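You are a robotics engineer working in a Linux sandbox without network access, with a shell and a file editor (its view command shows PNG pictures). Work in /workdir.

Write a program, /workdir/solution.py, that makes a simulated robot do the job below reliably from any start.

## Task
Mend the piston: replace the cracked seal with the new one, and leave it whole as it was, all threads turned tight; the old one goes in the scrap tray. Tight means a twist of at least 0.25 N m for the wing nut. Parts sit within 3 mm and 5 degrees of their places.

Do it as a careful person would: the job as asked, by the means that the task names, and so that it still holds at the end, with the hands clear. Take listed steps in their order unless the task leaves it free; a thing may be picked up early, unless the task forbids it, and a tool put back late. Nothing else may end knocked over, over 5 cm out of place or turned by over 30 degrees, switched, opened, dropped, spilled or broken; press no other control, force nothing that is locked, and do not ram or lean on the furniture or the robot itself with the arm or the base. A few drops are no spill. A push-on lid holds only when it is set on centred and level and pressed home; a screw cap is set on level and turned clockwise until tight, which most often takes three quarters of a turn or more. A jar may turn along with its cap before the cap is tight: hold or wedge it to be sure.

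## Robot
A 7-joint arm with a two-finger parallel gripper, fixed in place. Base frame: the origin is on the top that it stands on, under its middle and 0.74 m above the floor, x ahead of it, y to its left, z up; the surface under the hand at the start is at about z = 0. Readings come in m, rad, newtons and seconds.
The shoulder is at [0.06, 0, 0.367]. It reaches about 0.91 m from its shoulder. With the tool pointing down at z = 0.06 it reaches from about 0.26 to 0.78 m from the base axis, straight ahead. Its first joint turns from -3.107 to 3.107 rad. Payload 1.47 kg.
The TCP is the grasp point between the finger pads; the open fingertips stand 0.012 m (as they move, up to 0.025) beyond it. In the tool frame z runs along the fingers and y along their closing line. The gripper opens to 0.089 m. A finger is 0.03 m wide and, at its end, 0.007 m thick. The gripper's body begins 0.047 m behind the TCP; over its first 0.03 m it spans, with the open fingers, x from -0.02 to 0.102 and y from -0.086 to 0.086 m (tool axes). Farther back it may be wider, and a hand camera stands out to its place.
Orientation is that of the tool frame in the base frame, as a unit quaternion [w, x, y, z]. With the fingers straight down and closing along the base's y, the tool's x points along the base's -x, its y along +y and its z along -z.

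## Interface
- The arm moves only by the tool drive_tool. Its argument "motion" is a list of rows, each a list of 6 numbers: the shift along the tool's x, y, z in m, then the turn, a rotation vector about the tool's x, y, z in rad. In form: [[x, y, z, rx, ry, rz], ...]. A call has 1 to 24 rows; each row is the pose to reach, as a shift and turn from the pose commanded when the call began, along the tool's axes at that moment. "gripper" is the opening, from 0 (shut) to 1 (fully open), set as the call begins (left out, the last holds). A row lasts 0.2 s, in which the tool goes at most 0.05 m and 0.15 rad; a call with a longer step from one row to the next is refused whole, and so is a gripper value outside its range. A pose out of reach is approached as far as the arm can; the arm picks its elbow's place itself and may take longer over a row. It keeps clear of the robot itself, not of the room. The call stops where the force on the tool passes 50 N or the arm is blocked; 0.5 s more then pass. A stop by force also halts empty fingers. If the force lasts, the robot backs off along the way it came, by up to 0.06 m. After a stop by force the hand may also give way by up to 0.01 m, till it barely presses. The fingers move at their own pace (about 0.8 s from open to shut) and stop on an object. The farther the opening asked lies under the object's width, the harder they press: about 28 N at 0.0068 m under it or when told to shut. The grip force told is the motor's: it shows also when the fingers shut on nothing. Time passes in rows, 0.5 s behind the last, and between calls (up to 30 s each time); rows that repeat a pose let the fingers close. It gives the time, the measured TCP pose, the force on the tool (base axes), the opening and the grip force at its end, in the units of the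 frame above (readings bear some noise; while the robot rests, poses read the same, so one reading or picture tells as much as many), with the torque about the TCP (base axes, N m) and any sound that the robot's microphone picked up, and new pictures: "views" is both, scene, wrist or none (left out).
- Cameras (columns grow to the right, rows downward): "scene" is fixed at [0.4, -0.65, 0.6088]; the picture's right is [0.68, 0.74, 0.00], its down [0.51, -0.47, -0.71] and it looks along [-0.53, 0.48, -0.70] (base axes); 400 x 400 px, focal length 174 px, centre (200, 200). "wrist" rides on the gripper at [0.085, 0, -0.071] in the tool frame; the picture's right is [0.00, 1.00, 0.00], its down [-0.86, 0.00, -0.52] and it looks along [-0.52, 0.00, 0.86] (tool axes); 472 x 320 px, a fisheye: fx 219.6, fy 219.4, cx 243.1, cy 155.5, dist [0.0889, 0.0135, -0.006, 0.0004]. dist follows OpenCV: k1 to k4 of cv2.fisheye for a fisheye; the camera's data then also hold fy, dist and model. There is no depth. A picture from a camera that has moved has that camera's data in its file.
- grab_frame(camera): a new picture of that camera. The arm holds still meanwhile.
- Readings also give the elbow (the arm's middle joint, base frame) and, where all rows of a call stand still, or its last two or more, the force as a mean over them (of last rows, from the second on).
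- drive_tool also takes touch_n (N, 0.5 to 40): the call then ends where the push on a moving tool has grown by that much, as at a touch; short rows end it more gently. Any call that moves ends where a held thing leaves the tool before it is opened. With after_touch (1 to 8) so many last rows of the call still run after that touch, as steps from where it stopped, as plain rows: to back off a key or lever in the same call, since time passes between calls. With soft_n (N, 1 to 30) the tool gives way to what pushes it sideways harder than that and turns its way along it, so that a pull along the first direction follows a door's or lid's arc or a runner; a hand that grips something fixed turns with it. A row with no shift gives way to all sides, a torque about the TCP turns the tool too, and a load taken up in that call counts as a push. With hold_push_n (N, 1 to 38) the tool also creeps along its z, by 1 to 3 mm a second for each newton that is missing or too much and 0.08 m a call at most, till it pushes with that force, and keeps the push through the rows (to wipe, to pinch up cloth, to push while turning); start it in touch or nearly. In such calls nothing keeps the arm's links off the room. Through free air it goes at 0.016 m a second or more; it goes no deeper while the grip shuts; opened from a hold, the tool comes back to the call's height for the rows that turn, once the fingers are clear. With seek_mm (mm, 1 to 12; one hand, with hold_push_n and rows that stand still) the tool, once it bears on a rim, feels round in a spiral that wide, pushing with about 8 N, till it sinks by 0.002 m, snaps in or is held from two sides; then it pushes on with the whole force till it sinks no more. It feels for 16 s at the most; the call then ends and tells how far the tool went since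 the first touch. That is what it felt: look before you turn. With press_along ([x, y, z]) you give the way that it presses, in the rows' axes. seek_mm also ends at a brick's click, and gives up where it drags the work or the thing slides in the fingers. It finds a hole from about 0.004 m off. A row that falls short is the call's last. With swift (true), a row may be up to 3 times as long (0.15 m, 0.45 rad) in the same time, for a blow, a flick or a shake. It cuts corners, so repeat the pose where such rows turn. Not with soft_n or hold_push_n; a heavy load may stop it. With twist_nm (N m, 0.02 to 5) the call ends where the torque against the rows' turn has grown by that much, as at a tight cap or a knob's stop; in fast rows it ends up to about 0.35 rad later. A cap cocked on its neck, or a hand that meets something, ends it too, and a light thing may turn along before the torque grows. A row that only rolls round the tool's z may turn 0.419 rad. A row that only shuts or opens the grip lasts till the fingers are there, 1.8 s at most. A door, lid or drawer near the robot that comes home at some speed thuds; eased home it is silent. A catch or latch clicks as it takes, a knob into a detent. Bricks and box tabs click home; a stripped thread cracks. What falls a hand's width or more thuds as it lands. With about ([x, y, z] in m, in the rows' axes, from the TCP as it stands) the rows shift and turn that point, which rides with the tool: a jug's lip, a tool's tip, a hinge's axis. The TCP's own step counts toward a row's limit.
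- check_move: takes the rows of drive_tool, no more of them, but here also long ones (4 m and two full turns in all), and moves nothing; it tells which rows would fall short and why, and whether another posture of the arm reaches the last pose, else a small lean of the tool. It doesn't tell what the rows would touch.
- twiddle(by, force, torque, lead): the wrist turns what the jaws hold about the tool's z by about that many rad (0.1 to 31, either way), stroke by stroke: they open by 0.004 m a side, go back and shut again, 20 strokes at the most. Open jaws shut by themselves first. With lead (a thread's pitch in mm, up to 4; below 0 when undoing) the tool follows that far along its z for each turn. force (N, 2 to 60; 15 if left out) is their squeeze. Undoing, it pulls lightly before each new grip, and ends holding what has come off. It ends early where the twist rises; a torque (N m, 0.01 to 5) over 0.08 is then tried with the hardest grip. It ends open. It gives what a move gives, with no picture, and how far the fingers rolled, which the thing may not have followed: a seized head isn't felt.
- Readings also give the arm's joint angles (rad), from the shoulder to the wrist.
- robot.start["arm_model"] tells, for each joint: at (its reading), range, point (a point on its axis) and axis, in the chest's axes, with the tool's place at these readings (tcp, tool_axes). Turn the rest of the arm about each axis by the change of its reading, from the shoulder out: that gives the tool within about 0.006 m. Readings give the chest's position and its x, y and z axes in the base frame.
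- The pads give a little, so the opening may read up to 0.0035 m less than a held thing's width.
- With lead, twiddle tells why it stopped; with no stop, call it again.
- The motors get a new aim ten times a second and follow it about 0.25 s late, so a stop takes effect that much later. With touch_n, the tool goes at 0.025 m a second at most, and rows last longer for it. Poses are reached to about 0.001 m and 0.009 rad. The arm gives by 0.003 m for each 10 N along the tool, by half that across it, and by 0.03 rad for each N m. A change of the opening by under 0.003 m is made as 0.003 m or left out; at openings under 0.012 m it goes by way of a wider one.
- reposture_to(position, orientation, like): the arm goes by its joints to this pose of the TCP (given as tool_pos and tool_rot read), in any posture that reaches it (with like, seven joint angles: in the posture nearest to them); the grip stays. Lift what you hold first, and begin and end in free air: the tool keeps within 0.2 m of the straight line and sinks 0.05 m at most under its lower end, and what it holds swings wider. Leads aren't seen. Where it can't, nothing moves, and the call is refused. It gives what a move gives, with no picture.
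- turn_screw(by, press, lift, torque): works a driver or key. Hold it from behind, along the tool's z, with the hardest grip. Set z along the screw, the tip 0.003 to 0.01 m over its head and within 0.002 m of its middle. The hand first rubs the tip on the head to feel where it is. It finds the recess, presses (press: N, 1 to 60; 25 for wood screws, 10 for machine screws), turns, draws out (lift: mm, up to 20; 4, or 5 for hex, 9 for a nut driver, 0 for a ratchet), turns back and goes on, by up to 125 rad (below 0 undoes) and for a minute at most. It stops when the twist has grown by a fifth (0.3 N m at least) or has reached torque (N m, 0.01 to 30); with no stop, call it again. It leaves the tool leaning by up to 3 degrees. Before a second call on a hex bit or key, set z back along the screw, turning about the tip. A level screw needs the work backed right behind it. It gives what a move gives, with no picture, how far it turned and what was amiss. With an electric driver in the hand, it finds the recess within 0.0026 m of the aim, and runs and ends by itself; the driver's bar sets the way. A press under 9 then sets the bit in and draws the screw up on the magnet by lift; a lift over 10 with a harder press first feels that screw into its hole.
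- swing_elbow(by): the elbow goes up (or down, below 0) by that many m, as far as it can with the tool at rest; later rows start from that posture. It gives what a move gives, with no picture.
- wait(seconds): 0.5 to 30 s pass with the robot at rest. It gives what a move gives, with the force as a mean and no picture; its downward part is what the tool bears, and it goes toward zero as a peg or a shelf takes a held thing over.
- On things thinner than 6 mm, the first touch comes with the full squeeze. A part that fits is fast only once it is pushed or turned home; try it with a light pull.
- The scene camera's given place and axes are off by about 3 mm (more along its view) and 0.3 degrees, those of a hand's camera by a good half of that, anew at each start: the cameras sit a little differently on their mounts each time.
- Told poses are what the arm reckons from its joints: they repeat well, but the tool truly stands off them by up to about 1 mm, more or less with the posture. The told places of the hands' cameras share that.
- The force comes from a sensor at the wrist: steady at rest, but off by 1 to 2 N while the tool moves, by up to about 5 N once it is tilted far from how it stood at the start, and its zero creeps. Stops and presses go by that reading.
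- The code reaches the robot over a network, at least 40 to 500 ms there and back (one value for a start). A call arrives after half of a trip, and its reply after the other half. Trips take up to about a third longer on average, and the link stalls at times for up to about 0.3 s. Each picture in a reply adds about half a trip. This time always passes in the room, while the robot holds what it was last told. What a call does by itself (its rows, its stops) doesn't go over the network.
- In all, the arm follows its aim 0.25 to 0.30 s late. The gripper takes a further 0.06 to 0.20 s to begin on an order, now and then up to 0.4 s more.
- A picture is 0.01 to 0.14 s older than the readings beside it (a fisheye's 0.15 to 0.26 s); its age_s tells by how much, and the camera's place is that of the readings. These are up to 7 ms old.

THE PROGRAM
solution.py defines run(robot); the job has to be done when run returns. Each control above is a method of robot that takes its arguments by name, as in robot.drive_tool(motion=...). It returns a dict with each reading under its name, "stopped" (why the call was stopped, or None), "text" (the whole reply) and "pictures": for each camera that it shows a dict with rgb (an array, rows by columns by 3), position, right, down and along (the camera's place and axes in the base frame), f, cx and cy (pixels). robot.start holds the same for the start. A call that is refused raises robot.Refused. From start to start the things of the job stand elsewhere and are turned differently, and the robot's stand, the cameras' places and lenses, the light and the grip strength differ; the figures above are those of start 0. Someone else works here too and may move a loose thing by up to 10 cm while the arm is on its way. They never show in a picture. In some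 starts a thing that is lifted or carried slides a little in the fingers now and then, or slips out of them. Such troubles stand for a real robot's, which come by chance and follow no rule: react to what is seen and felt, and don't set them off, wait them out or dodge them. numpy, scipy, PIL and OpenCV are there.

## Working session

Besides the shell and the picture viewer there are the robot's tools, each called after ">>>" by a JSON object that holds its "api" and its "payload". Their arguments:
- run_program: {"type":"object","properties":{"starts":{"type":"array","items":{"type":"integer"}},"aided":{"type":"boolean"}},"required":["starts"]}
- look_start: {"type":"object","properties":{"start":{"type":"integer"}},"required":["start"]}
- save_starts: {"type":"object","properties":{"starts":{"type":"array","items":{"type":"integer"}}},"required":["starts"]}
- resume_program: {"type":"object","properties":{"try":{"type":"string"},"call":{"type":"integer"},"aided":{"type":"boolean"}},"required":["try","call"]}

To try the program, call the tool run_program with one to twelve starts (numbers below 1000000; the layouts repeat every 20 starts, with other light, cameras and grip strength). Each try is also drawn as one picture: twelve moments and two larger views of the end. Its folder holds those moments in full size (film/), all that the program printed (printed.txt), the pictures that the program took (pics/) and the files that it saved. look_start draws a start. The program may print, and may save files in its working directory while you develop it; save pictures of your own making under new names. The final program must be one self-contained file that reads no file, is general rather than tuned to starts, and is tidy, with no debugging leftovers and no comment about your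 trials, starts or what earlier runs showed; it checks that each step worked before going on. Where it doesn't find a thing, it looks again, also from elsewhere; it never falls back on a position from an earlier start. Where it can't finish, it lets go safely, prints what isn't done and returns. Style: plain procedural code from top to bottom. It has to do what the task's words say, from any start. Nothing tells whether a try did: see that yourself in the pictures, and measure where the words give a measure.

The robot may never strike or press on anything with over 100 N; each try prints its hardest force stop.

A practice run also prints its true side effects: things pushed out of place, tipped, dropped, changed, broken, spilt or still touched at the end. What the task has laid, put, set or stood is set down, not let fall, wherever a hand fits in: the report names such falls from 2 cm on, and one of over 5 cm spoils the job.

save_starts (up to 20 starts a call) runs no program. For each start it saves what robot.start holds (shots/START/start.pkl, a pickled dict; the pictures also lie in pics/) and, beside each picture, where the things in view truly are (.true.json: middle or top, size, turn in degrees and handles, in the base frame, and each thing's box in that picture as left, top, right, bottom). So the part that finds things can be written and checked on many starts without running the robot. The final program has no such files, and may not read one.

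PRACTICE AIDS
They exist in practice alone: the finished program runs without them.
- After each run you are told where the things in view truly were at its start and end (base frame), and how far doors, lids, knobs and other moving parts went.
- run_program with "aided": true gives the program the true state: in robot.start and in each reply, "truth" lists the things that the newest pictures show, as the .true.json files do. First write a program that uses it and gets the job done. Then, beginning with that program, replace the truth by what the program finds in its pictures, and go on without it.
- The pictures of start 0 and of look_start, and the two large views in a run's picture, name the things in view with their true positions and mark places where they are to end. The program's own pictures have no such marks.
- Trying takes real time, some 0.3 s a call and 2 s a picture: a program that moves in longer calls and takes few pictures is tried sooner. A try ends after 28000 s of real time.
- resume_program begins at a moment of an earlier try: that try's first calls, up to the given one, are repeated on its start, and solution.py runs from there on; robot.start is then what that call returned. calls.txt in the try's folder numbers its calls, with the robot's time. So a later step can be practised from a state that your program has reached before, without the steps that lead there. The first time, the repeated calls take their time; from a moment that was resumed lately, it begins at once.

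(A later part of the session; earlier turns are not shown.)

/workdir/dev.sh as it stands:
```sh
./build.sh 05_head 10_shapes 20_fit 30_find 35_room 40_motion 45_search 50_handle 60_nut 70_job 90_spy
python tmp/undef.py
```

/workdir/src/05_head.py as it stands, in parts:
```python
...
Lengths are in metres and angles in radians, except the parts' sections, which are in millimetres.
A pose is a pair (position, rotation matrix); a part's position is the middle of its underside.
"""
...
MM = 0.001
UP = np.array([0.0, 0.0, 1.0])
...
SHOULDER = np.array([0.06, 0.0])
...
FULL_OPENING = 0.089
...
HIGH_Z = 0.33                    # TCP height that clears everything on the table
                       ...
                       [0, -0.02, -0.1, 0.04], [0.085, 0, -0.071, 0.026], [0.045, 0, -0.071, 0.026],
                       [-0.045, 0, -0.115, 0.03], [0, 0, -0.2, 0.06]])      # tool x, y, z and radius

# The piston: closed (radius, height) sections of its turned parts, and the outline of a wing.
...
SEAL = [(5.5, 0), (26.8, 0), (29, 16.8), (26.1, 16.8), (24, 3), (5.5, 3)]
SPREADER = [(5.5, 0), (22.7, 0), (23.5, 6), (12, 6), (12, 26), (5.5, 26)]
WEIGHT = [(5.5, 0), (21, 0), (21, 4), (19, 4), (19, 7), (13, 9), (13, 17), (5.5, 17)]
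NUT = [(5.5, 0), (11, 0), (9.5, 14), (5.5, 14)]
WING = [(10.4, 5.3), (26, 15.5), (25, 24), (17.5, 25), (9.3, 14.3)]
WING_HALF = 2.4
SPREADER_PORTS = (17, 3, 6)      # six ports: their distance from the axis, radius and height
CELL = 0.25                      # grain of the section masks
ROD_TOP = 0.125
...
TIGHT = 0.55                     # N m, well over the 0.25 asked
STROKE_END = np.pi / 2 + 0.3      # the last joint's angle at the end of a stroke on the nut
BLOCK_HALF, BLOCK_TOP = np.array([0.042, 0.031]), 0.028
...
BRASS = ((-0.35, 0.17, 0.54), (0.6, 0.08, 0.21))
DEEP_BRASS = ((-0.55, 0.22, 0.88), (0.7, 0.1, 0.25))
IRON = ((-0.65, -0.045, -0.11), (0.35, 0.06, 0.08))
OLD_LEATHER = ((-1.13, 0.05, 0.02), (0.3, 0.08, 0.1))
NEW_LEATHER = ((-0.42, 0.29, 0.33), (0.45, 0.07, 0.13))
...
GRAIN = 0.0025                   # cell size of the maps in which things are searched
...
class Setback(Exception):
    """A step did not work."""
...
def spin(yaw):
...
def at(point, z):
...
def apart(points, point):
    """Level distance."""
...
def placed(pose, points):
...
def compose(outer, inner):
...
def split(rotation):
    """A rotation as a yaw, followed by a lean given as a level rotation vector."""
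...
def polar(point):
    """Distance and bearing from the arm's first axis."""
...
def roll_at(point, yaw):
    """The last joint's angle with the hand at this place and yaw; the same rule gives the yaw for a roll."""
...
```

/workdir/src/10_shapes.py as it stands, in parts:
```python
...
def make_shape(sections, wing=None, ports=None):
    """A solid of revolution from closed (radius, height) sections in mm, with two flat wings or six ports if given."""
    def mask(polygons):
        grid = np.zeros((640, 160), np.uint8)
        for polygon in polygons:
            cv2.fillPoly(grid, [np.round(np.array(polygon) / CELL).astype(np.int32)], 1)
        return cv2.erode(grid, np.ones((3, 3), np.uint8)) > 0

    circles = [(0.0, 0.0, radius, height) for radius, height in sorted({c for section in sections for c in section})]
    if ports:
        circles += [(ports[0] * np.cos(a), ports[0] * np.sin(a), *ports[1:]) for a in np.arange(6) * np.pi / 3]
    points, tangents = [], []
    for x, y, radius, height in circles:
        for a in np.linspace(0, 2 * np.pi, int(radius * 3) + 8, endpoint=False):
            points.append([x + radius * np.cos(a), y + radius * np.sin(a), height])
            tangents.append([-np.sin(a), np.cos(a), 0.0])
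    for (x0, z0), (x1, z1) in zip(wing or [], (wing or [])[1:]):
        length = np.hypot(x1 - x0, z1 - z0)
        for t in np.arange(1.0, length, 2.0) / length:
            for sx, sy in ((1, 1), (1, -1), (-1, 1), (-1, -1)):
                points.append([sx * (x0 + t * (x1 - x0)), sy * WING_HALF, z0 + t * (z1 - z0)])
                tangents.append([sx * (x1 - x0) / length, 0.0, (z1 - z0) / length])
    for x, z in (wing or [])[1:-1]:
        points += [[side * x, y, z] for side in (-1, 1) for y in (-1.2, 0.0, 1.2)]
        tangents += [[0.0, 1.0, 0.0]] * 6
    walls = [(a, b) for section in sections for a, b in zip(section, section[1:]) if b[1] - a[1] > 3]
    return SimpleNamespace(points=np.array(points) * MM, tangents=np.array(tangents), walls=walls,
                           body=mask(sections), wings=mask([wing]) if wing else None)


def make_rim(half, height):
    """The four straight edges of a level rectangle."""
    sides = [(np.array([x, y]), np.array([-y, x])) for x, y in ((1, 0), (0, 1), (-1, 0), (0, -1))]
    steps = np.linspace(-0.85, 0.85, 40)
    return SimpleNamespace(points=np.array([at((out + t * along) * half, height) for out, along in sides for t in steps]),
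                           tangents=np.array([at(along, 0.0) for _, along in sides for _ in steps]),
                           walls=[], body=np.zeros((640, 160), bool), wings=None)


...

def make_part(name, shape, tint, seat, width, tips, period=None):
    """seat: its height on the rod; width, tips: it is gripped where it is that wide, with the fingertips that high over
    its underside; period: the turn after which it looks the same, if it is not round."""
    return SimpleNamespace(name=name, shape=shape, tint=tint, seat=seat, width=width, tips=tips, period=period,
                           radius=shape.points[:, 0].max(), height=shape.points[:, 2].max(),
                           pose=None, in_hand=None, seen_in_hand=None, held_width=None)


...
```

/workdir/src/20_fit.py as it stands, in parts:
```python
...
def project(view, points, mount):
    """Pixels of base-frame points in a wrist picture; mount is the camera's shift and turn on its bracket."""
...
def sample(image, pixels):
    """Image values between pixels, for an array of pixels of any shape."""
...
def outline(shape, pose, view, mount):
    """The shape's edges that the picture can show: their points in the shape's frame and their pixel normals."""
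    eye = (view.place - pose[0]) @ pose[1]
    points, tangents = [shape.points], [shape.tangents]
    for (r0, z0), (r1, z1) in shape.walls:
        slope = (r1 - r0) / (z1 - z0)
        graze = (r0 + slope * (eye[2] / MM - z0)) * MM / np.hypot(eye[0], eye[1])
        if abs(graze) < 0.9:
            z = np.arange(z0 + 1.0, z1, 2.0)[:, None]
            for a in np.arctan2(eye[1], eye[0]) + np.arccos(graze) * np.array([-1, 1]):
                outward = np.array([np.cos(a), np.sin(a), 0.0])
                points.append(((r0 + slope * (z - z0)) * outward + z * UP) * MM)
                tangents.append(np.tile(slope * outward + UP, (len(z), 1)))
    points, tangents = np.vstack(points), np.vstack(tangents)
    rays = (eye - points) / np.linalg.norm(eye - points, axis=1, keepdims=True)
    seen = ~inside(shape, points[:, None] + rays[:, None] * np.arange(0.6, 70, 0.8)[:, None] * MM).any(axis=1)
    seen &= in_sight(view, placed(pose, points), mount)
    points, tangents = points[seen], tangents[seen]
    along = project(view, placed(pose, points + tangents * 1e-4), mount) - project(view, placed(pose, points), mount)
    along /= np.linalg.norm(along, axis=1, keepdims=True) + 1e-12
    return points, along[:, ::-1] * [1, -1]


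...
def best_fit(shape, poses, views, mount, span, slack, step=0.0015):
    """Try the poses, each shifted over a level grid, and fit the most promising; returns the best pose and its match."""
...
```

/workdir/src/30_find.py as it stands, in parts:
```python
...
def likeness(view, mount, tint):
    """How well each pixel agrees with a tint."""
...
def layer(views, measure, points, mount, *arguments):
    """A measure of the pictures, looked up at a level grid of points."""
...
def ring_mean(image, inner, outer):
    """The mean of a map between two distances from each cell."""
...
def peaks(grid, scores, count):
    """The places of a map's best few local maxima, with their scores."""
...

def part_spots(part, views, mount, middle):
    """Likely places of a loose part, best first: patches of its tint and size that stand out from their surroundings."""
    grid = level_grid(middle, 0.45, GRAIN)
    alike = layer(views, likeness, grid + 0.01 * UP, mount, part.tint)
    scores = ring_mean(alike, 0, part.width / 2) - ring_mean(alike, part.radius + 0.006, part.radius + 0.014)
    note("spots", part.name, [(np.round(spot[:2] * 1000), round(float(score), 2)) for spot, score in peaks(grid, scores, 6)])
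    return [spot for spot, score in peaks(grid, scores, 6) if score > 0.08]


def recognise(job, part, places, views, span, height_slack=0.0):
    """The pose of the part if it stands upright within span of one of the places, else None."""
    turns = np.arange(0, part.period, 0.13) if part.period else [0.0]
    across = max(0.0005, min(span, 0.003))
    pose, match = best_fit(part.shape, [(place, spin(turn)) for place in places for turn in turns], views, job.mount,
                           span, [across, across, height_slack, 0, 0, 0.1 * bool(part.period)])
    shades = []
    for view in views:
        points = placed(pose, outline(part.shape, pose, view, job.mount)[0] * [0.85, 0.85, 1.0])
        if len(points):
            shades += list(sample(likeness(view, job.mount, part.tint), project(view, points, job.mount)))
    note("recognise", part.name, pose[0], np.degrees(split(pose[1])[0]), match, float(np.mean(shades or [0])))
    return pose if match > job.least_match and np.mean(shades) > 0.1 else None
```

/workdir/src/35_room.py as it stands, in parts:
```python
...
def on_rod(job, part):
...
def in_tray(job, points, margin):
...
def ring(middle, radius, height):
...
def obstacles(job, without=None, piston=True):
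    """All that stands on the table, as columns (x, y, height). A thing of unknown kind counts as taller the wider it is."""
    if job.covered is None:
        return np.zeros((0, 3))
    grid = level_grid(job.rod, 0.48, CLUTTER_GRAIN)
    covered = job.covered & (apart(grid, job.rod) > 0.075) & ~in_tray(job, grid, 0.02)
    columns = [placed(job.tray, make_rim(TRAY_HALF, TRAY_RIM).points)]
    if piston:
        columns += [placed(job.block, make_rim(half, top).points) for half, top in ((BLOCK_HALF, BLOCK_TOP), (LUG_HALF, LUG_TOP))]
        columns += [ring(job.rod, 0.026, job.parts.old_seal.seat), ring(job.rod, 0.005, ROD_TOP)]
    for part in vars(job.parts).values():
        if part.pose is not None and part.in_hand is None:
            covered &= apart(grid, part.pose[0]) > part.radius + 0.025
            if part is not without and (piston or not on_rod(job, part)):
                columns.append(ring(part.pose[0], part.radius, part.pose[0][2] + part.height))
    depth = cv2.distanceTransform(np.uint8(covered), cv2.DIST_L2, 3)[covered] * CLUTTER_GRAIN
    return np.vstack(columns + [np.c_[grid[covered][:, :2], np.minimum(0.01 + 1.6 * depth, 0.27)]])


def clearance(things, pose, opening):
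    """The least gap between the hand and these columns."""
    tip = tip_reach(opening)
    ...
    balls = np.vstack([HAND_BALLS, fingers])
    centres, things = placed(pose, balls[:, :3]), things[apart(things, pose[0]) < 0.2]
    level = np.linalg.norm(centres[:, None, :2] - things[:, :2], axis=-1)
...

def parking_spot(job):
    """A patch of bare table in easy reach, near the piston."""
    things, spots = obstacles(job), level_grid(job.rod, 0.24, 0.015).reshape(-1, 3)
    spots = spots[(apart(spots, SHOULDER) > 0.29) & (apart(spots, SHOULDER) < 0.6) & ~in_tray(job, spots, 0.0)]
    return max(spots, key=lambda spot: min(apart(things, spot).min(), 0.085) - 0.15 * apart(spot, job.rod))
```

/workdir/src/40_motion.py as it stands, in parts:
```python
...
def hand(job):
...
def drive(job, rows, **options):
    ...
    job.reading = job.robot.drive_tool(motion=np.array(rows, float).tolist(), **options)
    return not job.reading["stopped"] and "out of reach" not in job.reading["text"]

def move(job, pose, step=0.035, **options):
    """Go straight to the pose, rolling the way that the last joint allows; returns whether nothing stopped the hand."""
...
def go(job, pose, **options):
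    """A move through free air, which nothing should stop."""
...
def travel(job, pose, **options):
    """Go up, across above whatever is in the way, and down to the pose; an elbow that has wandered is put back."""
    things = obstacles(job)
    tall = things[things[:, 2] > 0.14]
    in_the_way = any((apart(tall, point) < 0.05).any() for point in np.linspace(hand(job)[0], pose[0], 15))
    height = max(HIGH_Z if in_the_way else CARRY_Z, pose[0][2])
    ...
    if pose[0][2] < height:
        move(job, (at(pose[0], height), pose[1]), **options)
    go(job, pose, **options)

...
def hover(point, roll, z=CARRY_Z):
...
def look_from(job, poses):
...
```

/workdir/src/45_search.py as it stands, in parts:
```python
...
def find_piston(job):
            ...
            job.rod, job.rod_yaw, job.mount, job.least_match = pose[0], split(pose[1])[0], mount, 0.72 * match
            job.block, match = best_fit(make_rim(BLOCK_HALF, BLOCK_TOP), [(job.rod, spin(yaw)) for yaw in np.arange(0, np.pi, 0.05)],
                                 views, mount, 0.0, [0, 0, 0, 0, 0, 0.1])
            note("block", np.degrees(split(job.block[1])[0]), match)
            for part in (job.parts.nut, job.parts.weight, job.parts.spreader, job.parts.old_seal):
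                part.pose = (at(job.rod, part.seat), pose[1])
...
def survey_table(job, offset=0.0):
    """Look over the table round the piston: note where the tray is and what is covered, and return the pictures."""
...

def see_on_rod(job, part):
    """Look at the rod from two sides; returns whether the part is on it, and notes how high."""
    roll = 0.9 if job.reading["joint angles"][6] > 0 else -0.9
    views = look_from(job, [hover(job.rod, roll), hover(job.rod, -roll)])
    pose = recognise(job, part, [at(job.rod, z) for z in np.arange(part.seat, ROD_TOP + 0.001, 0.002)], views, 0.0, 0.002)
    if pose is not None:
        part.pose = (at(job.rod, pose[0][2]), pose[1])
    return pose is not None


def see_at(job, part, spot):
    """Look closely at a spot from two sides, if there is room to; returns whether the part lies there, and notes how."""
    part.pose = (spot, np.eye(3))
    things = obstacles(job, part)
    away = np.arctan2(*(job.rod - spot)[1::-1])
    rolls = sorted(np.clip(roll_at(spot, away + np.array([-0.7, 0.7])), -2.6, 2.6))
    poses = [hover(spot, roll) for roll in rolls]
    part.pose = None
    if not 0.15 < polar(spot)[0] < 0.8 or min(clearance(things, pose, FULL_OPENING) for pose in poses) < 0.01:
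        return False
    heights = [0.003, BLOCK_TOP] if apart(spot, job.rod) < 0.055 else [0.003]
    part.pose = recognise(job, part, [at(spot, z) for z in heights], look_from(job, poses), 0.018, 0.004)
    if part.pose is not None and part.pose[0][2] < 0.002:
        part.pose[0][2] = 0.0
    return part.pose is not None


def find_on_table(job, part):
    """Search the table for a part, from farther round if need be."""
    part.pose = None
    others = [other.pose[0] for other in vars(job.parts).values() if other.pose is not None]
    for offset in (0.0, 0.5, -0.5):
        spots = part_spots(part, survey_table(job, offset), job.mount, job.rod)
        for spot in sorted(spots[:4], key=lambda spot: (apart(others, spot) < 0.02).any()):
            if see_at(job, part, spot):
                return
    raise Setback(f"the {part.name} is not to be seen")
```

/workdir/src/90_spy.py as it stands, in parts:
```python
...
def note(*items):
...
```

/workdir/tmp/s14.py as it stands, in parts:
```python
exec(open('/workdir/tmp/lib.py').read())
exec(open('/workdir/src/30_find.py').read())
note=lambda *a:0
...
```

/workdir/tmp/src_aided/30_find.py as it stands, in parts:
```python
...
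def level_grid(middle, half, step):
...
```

```bash
cd /workdir; cp -r src tmp/src_v1; python - <<'E'
def edit(name, *pairs):
    p=f'src/{name}.py'; s=open(p).read()
    for a,b in pairs:
        assert s.count(a)==1,(name,s.count(a),a)
        s=s.replace(a,b)
    open(p,'w').write(s)

edit('05_head',
("A pose is a pair (position, rotation matrix); a part's position is the middle of its underside.",
 "A pose is a pair (position, rotation matrix); a part's position is the point under its middle on what it rests on."),
("""                       [-0.045, 0, -0.115, 0.03], [0, 0, -0.2, 0.06]])      # tool x, y, z and radius
""","""                       [-0.045, 0, -0.115, 0.03], [0, 0, -0.2, 0.06], [0, 0, -0.28, 0.08]])      # tool x, y, z, radius
TURNING_PITCHES = (1.05, -0.66)  # how far the hand can pitch close over the table, with its camera up and down
"""),
("STROKE_END = np.pi / 2 + 0.3      #","STROKE_END = np.pi / 2 + 0.3     #"))

s=open('src/10_shapes.py').read()
s=s[:s.index("def make_part(")]
s=s.replace("""    return SimpleNamespace(points=np.array(points) * MM, tangents=np.array(tangents), walls=walls,
                           body=mask(sections), wings=mask([wing]) if wing else None)""",
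"""    return SimpleNamespace(points=np.array(points) * MM, tangents=np.array(tangents), walls=walls,
                           body=mask(sections), wings=mask([wing]) if wing else None, frame=(np.zeros(3), np.eye(3)))""")
s=s.replace("walls=[], body=np.zeros((640, 160), bool), wings=None)","walls=[], body=np.zeros((640, 160), bool), wings=None, frame=(np.zeros(3), np.eye(3)))")
s+='''def upright(shape, width, tips, period=None):
    """A part's stance: it is gripped where it is that wide, with the fingertips that high; after a turn by period it
    looks the same (None if it is round)."""
    points = placed(shape.frame, shape.points)
    return SimpleNamespace(**vars(shape), width=width, tips=tips, period=period, fallen=shape.frame[1][2, 2] < 0.99,
                           radius=apart(points, np.zeros(2)).max(), height=points[:, 2].max())


def fallen(shape, degrees, waist, width):
    """The stance of a part tipped towards x by so many degrees; it is gripped across y, at waist along its axis."""
    rotation = Rotation.from_euler("zy", [90, degrees], degrees=True).as_matrix()
    grip, lowest = waist * rotation[:, 2], (shape.points @ rotation[2]).min()
    tipped = SimpleNamespace(**{**vars(shape), "frame": (-at(grip, lowest), rotation)})
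    period = 2 * np.pi if degrees < 180 else None if shape.wings is None else np.pi
    return upright(tipped, width, max(grip[2] - lowest - 0.0057, 0.0015), period)


def make_part(name, tint, seat, stances):
    """seat: its height on the rod; stances: the ways it can rest, upright first."""
    return SimpleNamespace(name=name, tint=tint, seat=seat, stances=stances, stance=stances[0],
                           pose=None, in_hand=None, seen_in_hand=None, held_width=None)


def make_parts():
    nut, weight, spreader, seal = make_shape([NUT], wing=WING), make_shape([WEIGHT]), make_shape([SPREADER]), make_shape([SEAL])
    seal_stances = [upright(seal, 0.0576, 0.004)] + [fallen(seal, tilt, 0.009, 0.057) for tilt in (97.5, 180)]
    return SimpleNamespace(
        nut=make_part("wing nut", BRASS, 0.112, [upright(nut, 0.0212, 0.003, np.pi)]
                      + [fallen(nut, tilt, 0.0155, WING_SPAN) for tilt in (96, 123, 180)]),
        weight=make_part("valve weight", IRON, 0.095, [upright(weight, 0.026, 0.0098)]
                         + [fallen(weight, tilt, 0.002, 0.042) for tilt in (121.6, 180)]),
        spreader=make_part("spreader", DEEP_BRASS, 0.069,
                           [upright(make_shape([SPREADER], ports=SPREADER_PORTS), 0.024, 0.0155, np.pi / 3)]
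                           + [fallen(spreader, tilt, 0.005, 0.047) for tilt in (120, 180)]),
        old_seal=make_part("cracked seal", OLD_LEATHER, 0.066, seal_stances),
        new_seal=make_part("seal", NEW_LEATHER, 0.066, seal_stances))
'''
s=s.replace("def upright(shape, width, tips, period=None):","def stance(shape, width, tips, period=None):").replace("upright(tipped","stance(tipped").replace("[upright(","[stance(").replace("def stance(","def make_stance(").replace("[stance(","[make_stance(").replace("return stance(","return make_stance(")
open('src/10_shapes.py','w').write(s)
edit('05_head',("WING_HALF = 2.4\n","WING_HALF = 2.4\nWING_SPAN = 0.051\n"))

edit('20_fit',
('''    """The shape's edges that the picture can show: their points in the shape's frame and their pixel normals."""
''','''    """The shape's edges that the picture can show: their points relative to the pose, and their pixel normals."""
    pose = compose(pose, shape.frame)
'''),
("    return points, along[:, ::-1] * [1, -1]","    return placed(shape.frame, points), along[:, ::-1] * [1, -1]"))

s=open('src/30_find.py').read()
s=s[:s.index("def part_spots(")]
s+='''def part_spots(part, views, mount, middle):
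    """Likely places of a loose part, best first: patches of its tint and size that stand out from their surroundings."""
    grid, size = level_grid(middle, 0.45, GRAIN), part.stances[0]
    alike = layer(views, likeness, grid + 0.01 * UP, mount, part.tint)
    scores = ring_mean(alike, 0, size.width / 2) - ring_mean(alike, size.radius + 0.006, size.radius + 0.014)
    note("spots", part.name, [(np.round(spot[:2] * 1000), round(float(score), 2)) for spot, score in peaks(grid, scores, 8)])
    return [spot for spot, score in peaks(grid, scores, 8) if score > 0.08]


def tint_share(job, part, stance, pose, views):
    """How well the pictures have the part's tint just inside its edges."""
    shades = []
    for view in views:
        points = placed(pose, outline(stance, pose, view, job.mount)[0] * [0.85, 0.85, 1.0])
        if len(points):
            shades += list(sample(likeness(view, job.mount, part.tint), project(view, points, job.mount)))
    return np.mean(shades or [0.0])


def recognise(job, part, stances, places, views, span, height_slack=0.0, yaw=0.0):
    """Whether the part rests in one of the stances within span of one of the places; if so, notes how and where."""
    across, best = max(0.0005, min(span, 0.003)), job.least_match
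    for stance in stances:
        turns = np.arange(-0.5, 0.5, 0.13 / stance.period) * stance.period if stance.period else [0.0]
        pose, match = best_fit(stance, [(place, spin(yaw + turn)) for place in places for turn in turns], views, job.mount,
                               span, [across, across, height_slack, 0, 0, 0.1 * bool(stance.period)])
        note("recognise", part.name, round(np.degrees(np.arccos(stance.frame[1][2, 2]))), pose[0], np.degrees(split(pose[1])[0]), match, float(tint_share(job, part, stance, pose, views)))
        if match > best and tint_share(job, part, stance, pose, views) > 0.1:
            part.stance, part.pose, best = stance, pose, match
    return best > job.least_match
'''
open('src/30_find.py','w').write(s)

edit('35_room',
("apart(grid, part.pose[0]) > part.radius + 0.025","apart(grid, part.pose[0]) > part.stance.radius + 0.025"),
("ring(part.pose[0], part.radius, part.pose[0][2] + part.height)","ring(part.pose[0], part.stance.radius, part.pose[0][2] + part.stance.height)"),
("things[apart(things, pose[0]) < 0.2]","things[apart(things, pose[0]) < 0.35]"),
('''def clearance(things''','''def tall_things(job):
    things = obstacles(job)
    return things[things[:, 2] > 0.14]


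def clearance(things'''),
('''def parking_spot(job):
    """A patch of bare table in easy reach, near the piston."""
    things, spots = obstacles(job), level_grid(job.rod, 0.24, 0.015).reshape(-1, 3)
    spots = spots[(apart(spots, SHOULDER) > 0.29) & (apart(spots, SHOULDER) < 0.6) & ~in_tray(job, spots, 0.0)]
    return max(spots, key=lambda spot: min(apart(things, spot).min(), 0.085) - 0.15 * apart(spot, job.rod))''',
'''def free_spots(job, near, far):
    """Patches of bare table between these distances from the arm's first axis, the roomy ones near the piston first."""
    things, spots = obstacles(job), level_grid(job.rod, 0.3, 0.015).reshape(-1, 3)
    spots = spots[(apart(spots, SHOULDER) > near) & (apart(spots, SHOULDER) < far) & ~in_tray(job, spots, 0.0)]
    return sorted(spots, key=lambda spot: 0.15 * apart(spot, job.rod) - min(apart(things, spot).min(), 0.085))'''))

edit('40_motion',
('''    return not job.reading["stopped"] and''','''    if "left the tool" in (job.reading["stopped"] or ""):
        raise Setback("the part slipped out of the fingers")
    return not job.reading["stopped"] and'''),
('''    """Go up, across above whatever is in the way, and down to the pose; an elbow that has wandered is put back."""
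    things = obstacles(job)
    tall = things[things[:, 2] > 0.14]
''','''    """Go up, across above whatever is in the way, and down to the pose, feeling the way beside tall things.

    An elbow that has wandered is put back on the way.
    """
    tall = tall_things(job)
    if pose[0][2] < HIGH_Z and (apart(tall, pose[0]) < 0.17).any():
        options["touch_n"] = 5
'''),
('''        move(job, (at(pose[0], height), pose[1]), **options)
    go(job, pose, **options)''','''        above = (at(pose[0], height), pose[1])
        if not move(job, above, **options) and apart(hand(job)[0], pose[0]) > 0.04:
            raise Setback("the hand met something on its way")
    go(job, pose, **options)'''))

s=open('src/45_search.py').read()
s=s[:s.index("def see_on_rod(")]
s=s.replace('''            job.block, match = best_fit(make_rim(BLOCK_HALF, BLOCK_TOP), [(job.rod, spin(yaw)) for yaw in np.arange(0, np.pi, 0.05)],
                                 views, mount, 0.0, [0, 0, 0, 0, 0, 0.1])
            note("block", np.degrees(split(job.block[1])[0]), match)
''','''            turned = [(job.rod, spin(yaw)) for yaw in np.arange(0, np.pi, 0.05)]
            job.block = best_fit(make_rim(BLOCK_HALF, BLOCK_TOP), turned, views, mount, 0.0, [0, 0, 0, 0, 0, 0.1])[0]
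            note("block", np.degrees(split(job.block[1])[0]))
''')
s+='''def see_on_rod(job, part):
    """Look at the rod from two sides; returns whether the part is on it, and notes how high."""
    roll = 0.9 if job.reading["joint angles"][6] > 0 else -0.9
    views = look_from(job, [hover(job.rod, roll), hover(job.rod, -roll)])
    places = [at(job.rod, z) for z in np.arange(part.seat, ROD_TOP + 0.001, 0.002)]
    if not recognise(job, part, part.stances[:1], places, views, 0.0, 0.002):
        return False
    part.pose[0][:2] = job.rod[:2]
    return True


def see_at(job, part, spot):
    """Look closely at a spot from two sides, if there is room to; returns whether the part lies there, and notes how."""
    part.pose = None
    things, away = obstacles(job), np.arctan2(*(job.rod - spot)[1::-1])
    poses = [hover(spot, roll) for roll in sorted(np.clip(roll_at(spot, away + np.array([-0.7, 0.7])), -2.6, 2.6))]
    if not 0.15 < polar(spot)[0] < 0.8 or min(clearance(things, pose, FULL_OPENING) for pose in poses) < 0.01:
        return False
    places = [at(spot, z) for z in ([0.003, BLOCK_TOP] if apart(spot, job.rod) < 0.055 else [0.003])]
    if not recognise(job, part, part.stances, places, look_from(job, poses), 0.018, 0.004):
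        return False
    if part.pose[0][2] < 0.002:
        part.pose[0][2] = 0.0
    return True


def find_on_table(job, part):
    """Search the table for a part, from farther round if need be; places where other parts lie are tried last."""
    part.pose = None
    others = [other for other in vars(job.parts).values() if other.pose is not None]
    taken = [other.pose[0] for other in others]
    for offset in (0.0, 0.5, -0.5):
        spots = part_spots(part, survey_table(job, offset), job.mount, job.rod)
        tall = tall_things(job)
        spots = [spot for spot in spots if not (apart(tall, spot) < 0.04).any()][:4]
        spots.sort(key=lambda spot: (apart(taken, spot) < 0.02).any())
        for spot in spots + [other.pose[0] for other in others if not on_rod(job, other)]:
            if see_at(job, part, spot):
                return
    raise Setback(f"the {part.name} is not to be seen")
'''
open('src/45_search.py','w').write(s)
E
grep -n "part\.\(shape\|width\|tips\|period\|radius\|height\)\|nut\.width" src/[3-7]*.py | cut -c1-170
```

```text
src/50_handle.py:10:    tips = part.pose[0] + (part.tips + 0.012 * abs(pitch)) * UP + aside * spin(yaw)[:, 0]
src/50_handle.py:19:                    ((0.0, part.width, 0.0), (0.35, part.width, 0.004), (-0.35, part.width, 0.004), (np.pi / 2, 0.051, 0.004))
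src/50_handle.py:22:        holds_at = [(turn, part.width, 0.0) for turn in yaws_for(spot)]
src/50_handle.py:41:    pose, _, match = fit(part.shape, compose(view.tool, guess), [view], job.mount, [0.003, 0.0002, 0.003, 0, 0.1, 0],
src/50_handle.py:56:    seen = fit(part.shape, part.pose, [view], job.mount, [0.001, 0.001, 0, 0, 0, 0.05 * bool(part.period)])[0]
src/50_handle.py:148:    travel(job, (at(pose[0], max(pose[0][2] + 0.025, 0.15)), pose[1]), gripper=min(1.0, (part.width + 0.02) / FULL_OPENING))
src/50_handle.py:149:    grasp(job, part, pose, part.width)
src/60_nut.py:21:    pose = grip_pose(nut, wanted + wrap(split(nut.pose[1])[0] - wanted, np.pi), nut.width)
src/60_nut.py:28:    nut.held_width = nut.width
src/70_job.py:18:    return part.pose[0][2] < TRAY_RIM / 2 and in_tray(job, part.pose[0], 0.006 - part.radius)
src/70_job.py:42:        yaw = roomiest_yaw(job, part, at(job.rod, part.seat), yaws_for(job.rod, job.rod_yaw - yaw_in_hand(part), part.period))
src/70_job.py:49:        askew = wrap(split(part.pose[1])[0] - job.rod_yaw, part.period) if part.period else 0.0
src/70_job.py:53:        grasp_on_rod(job, part, grip_pose(part, roll_at(job.rod, job.last_roll), part.width))
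src/70_job.py:77:    set_opening(job, max(job.reading["opening"] + 0.012, part.width + 0.012))
```

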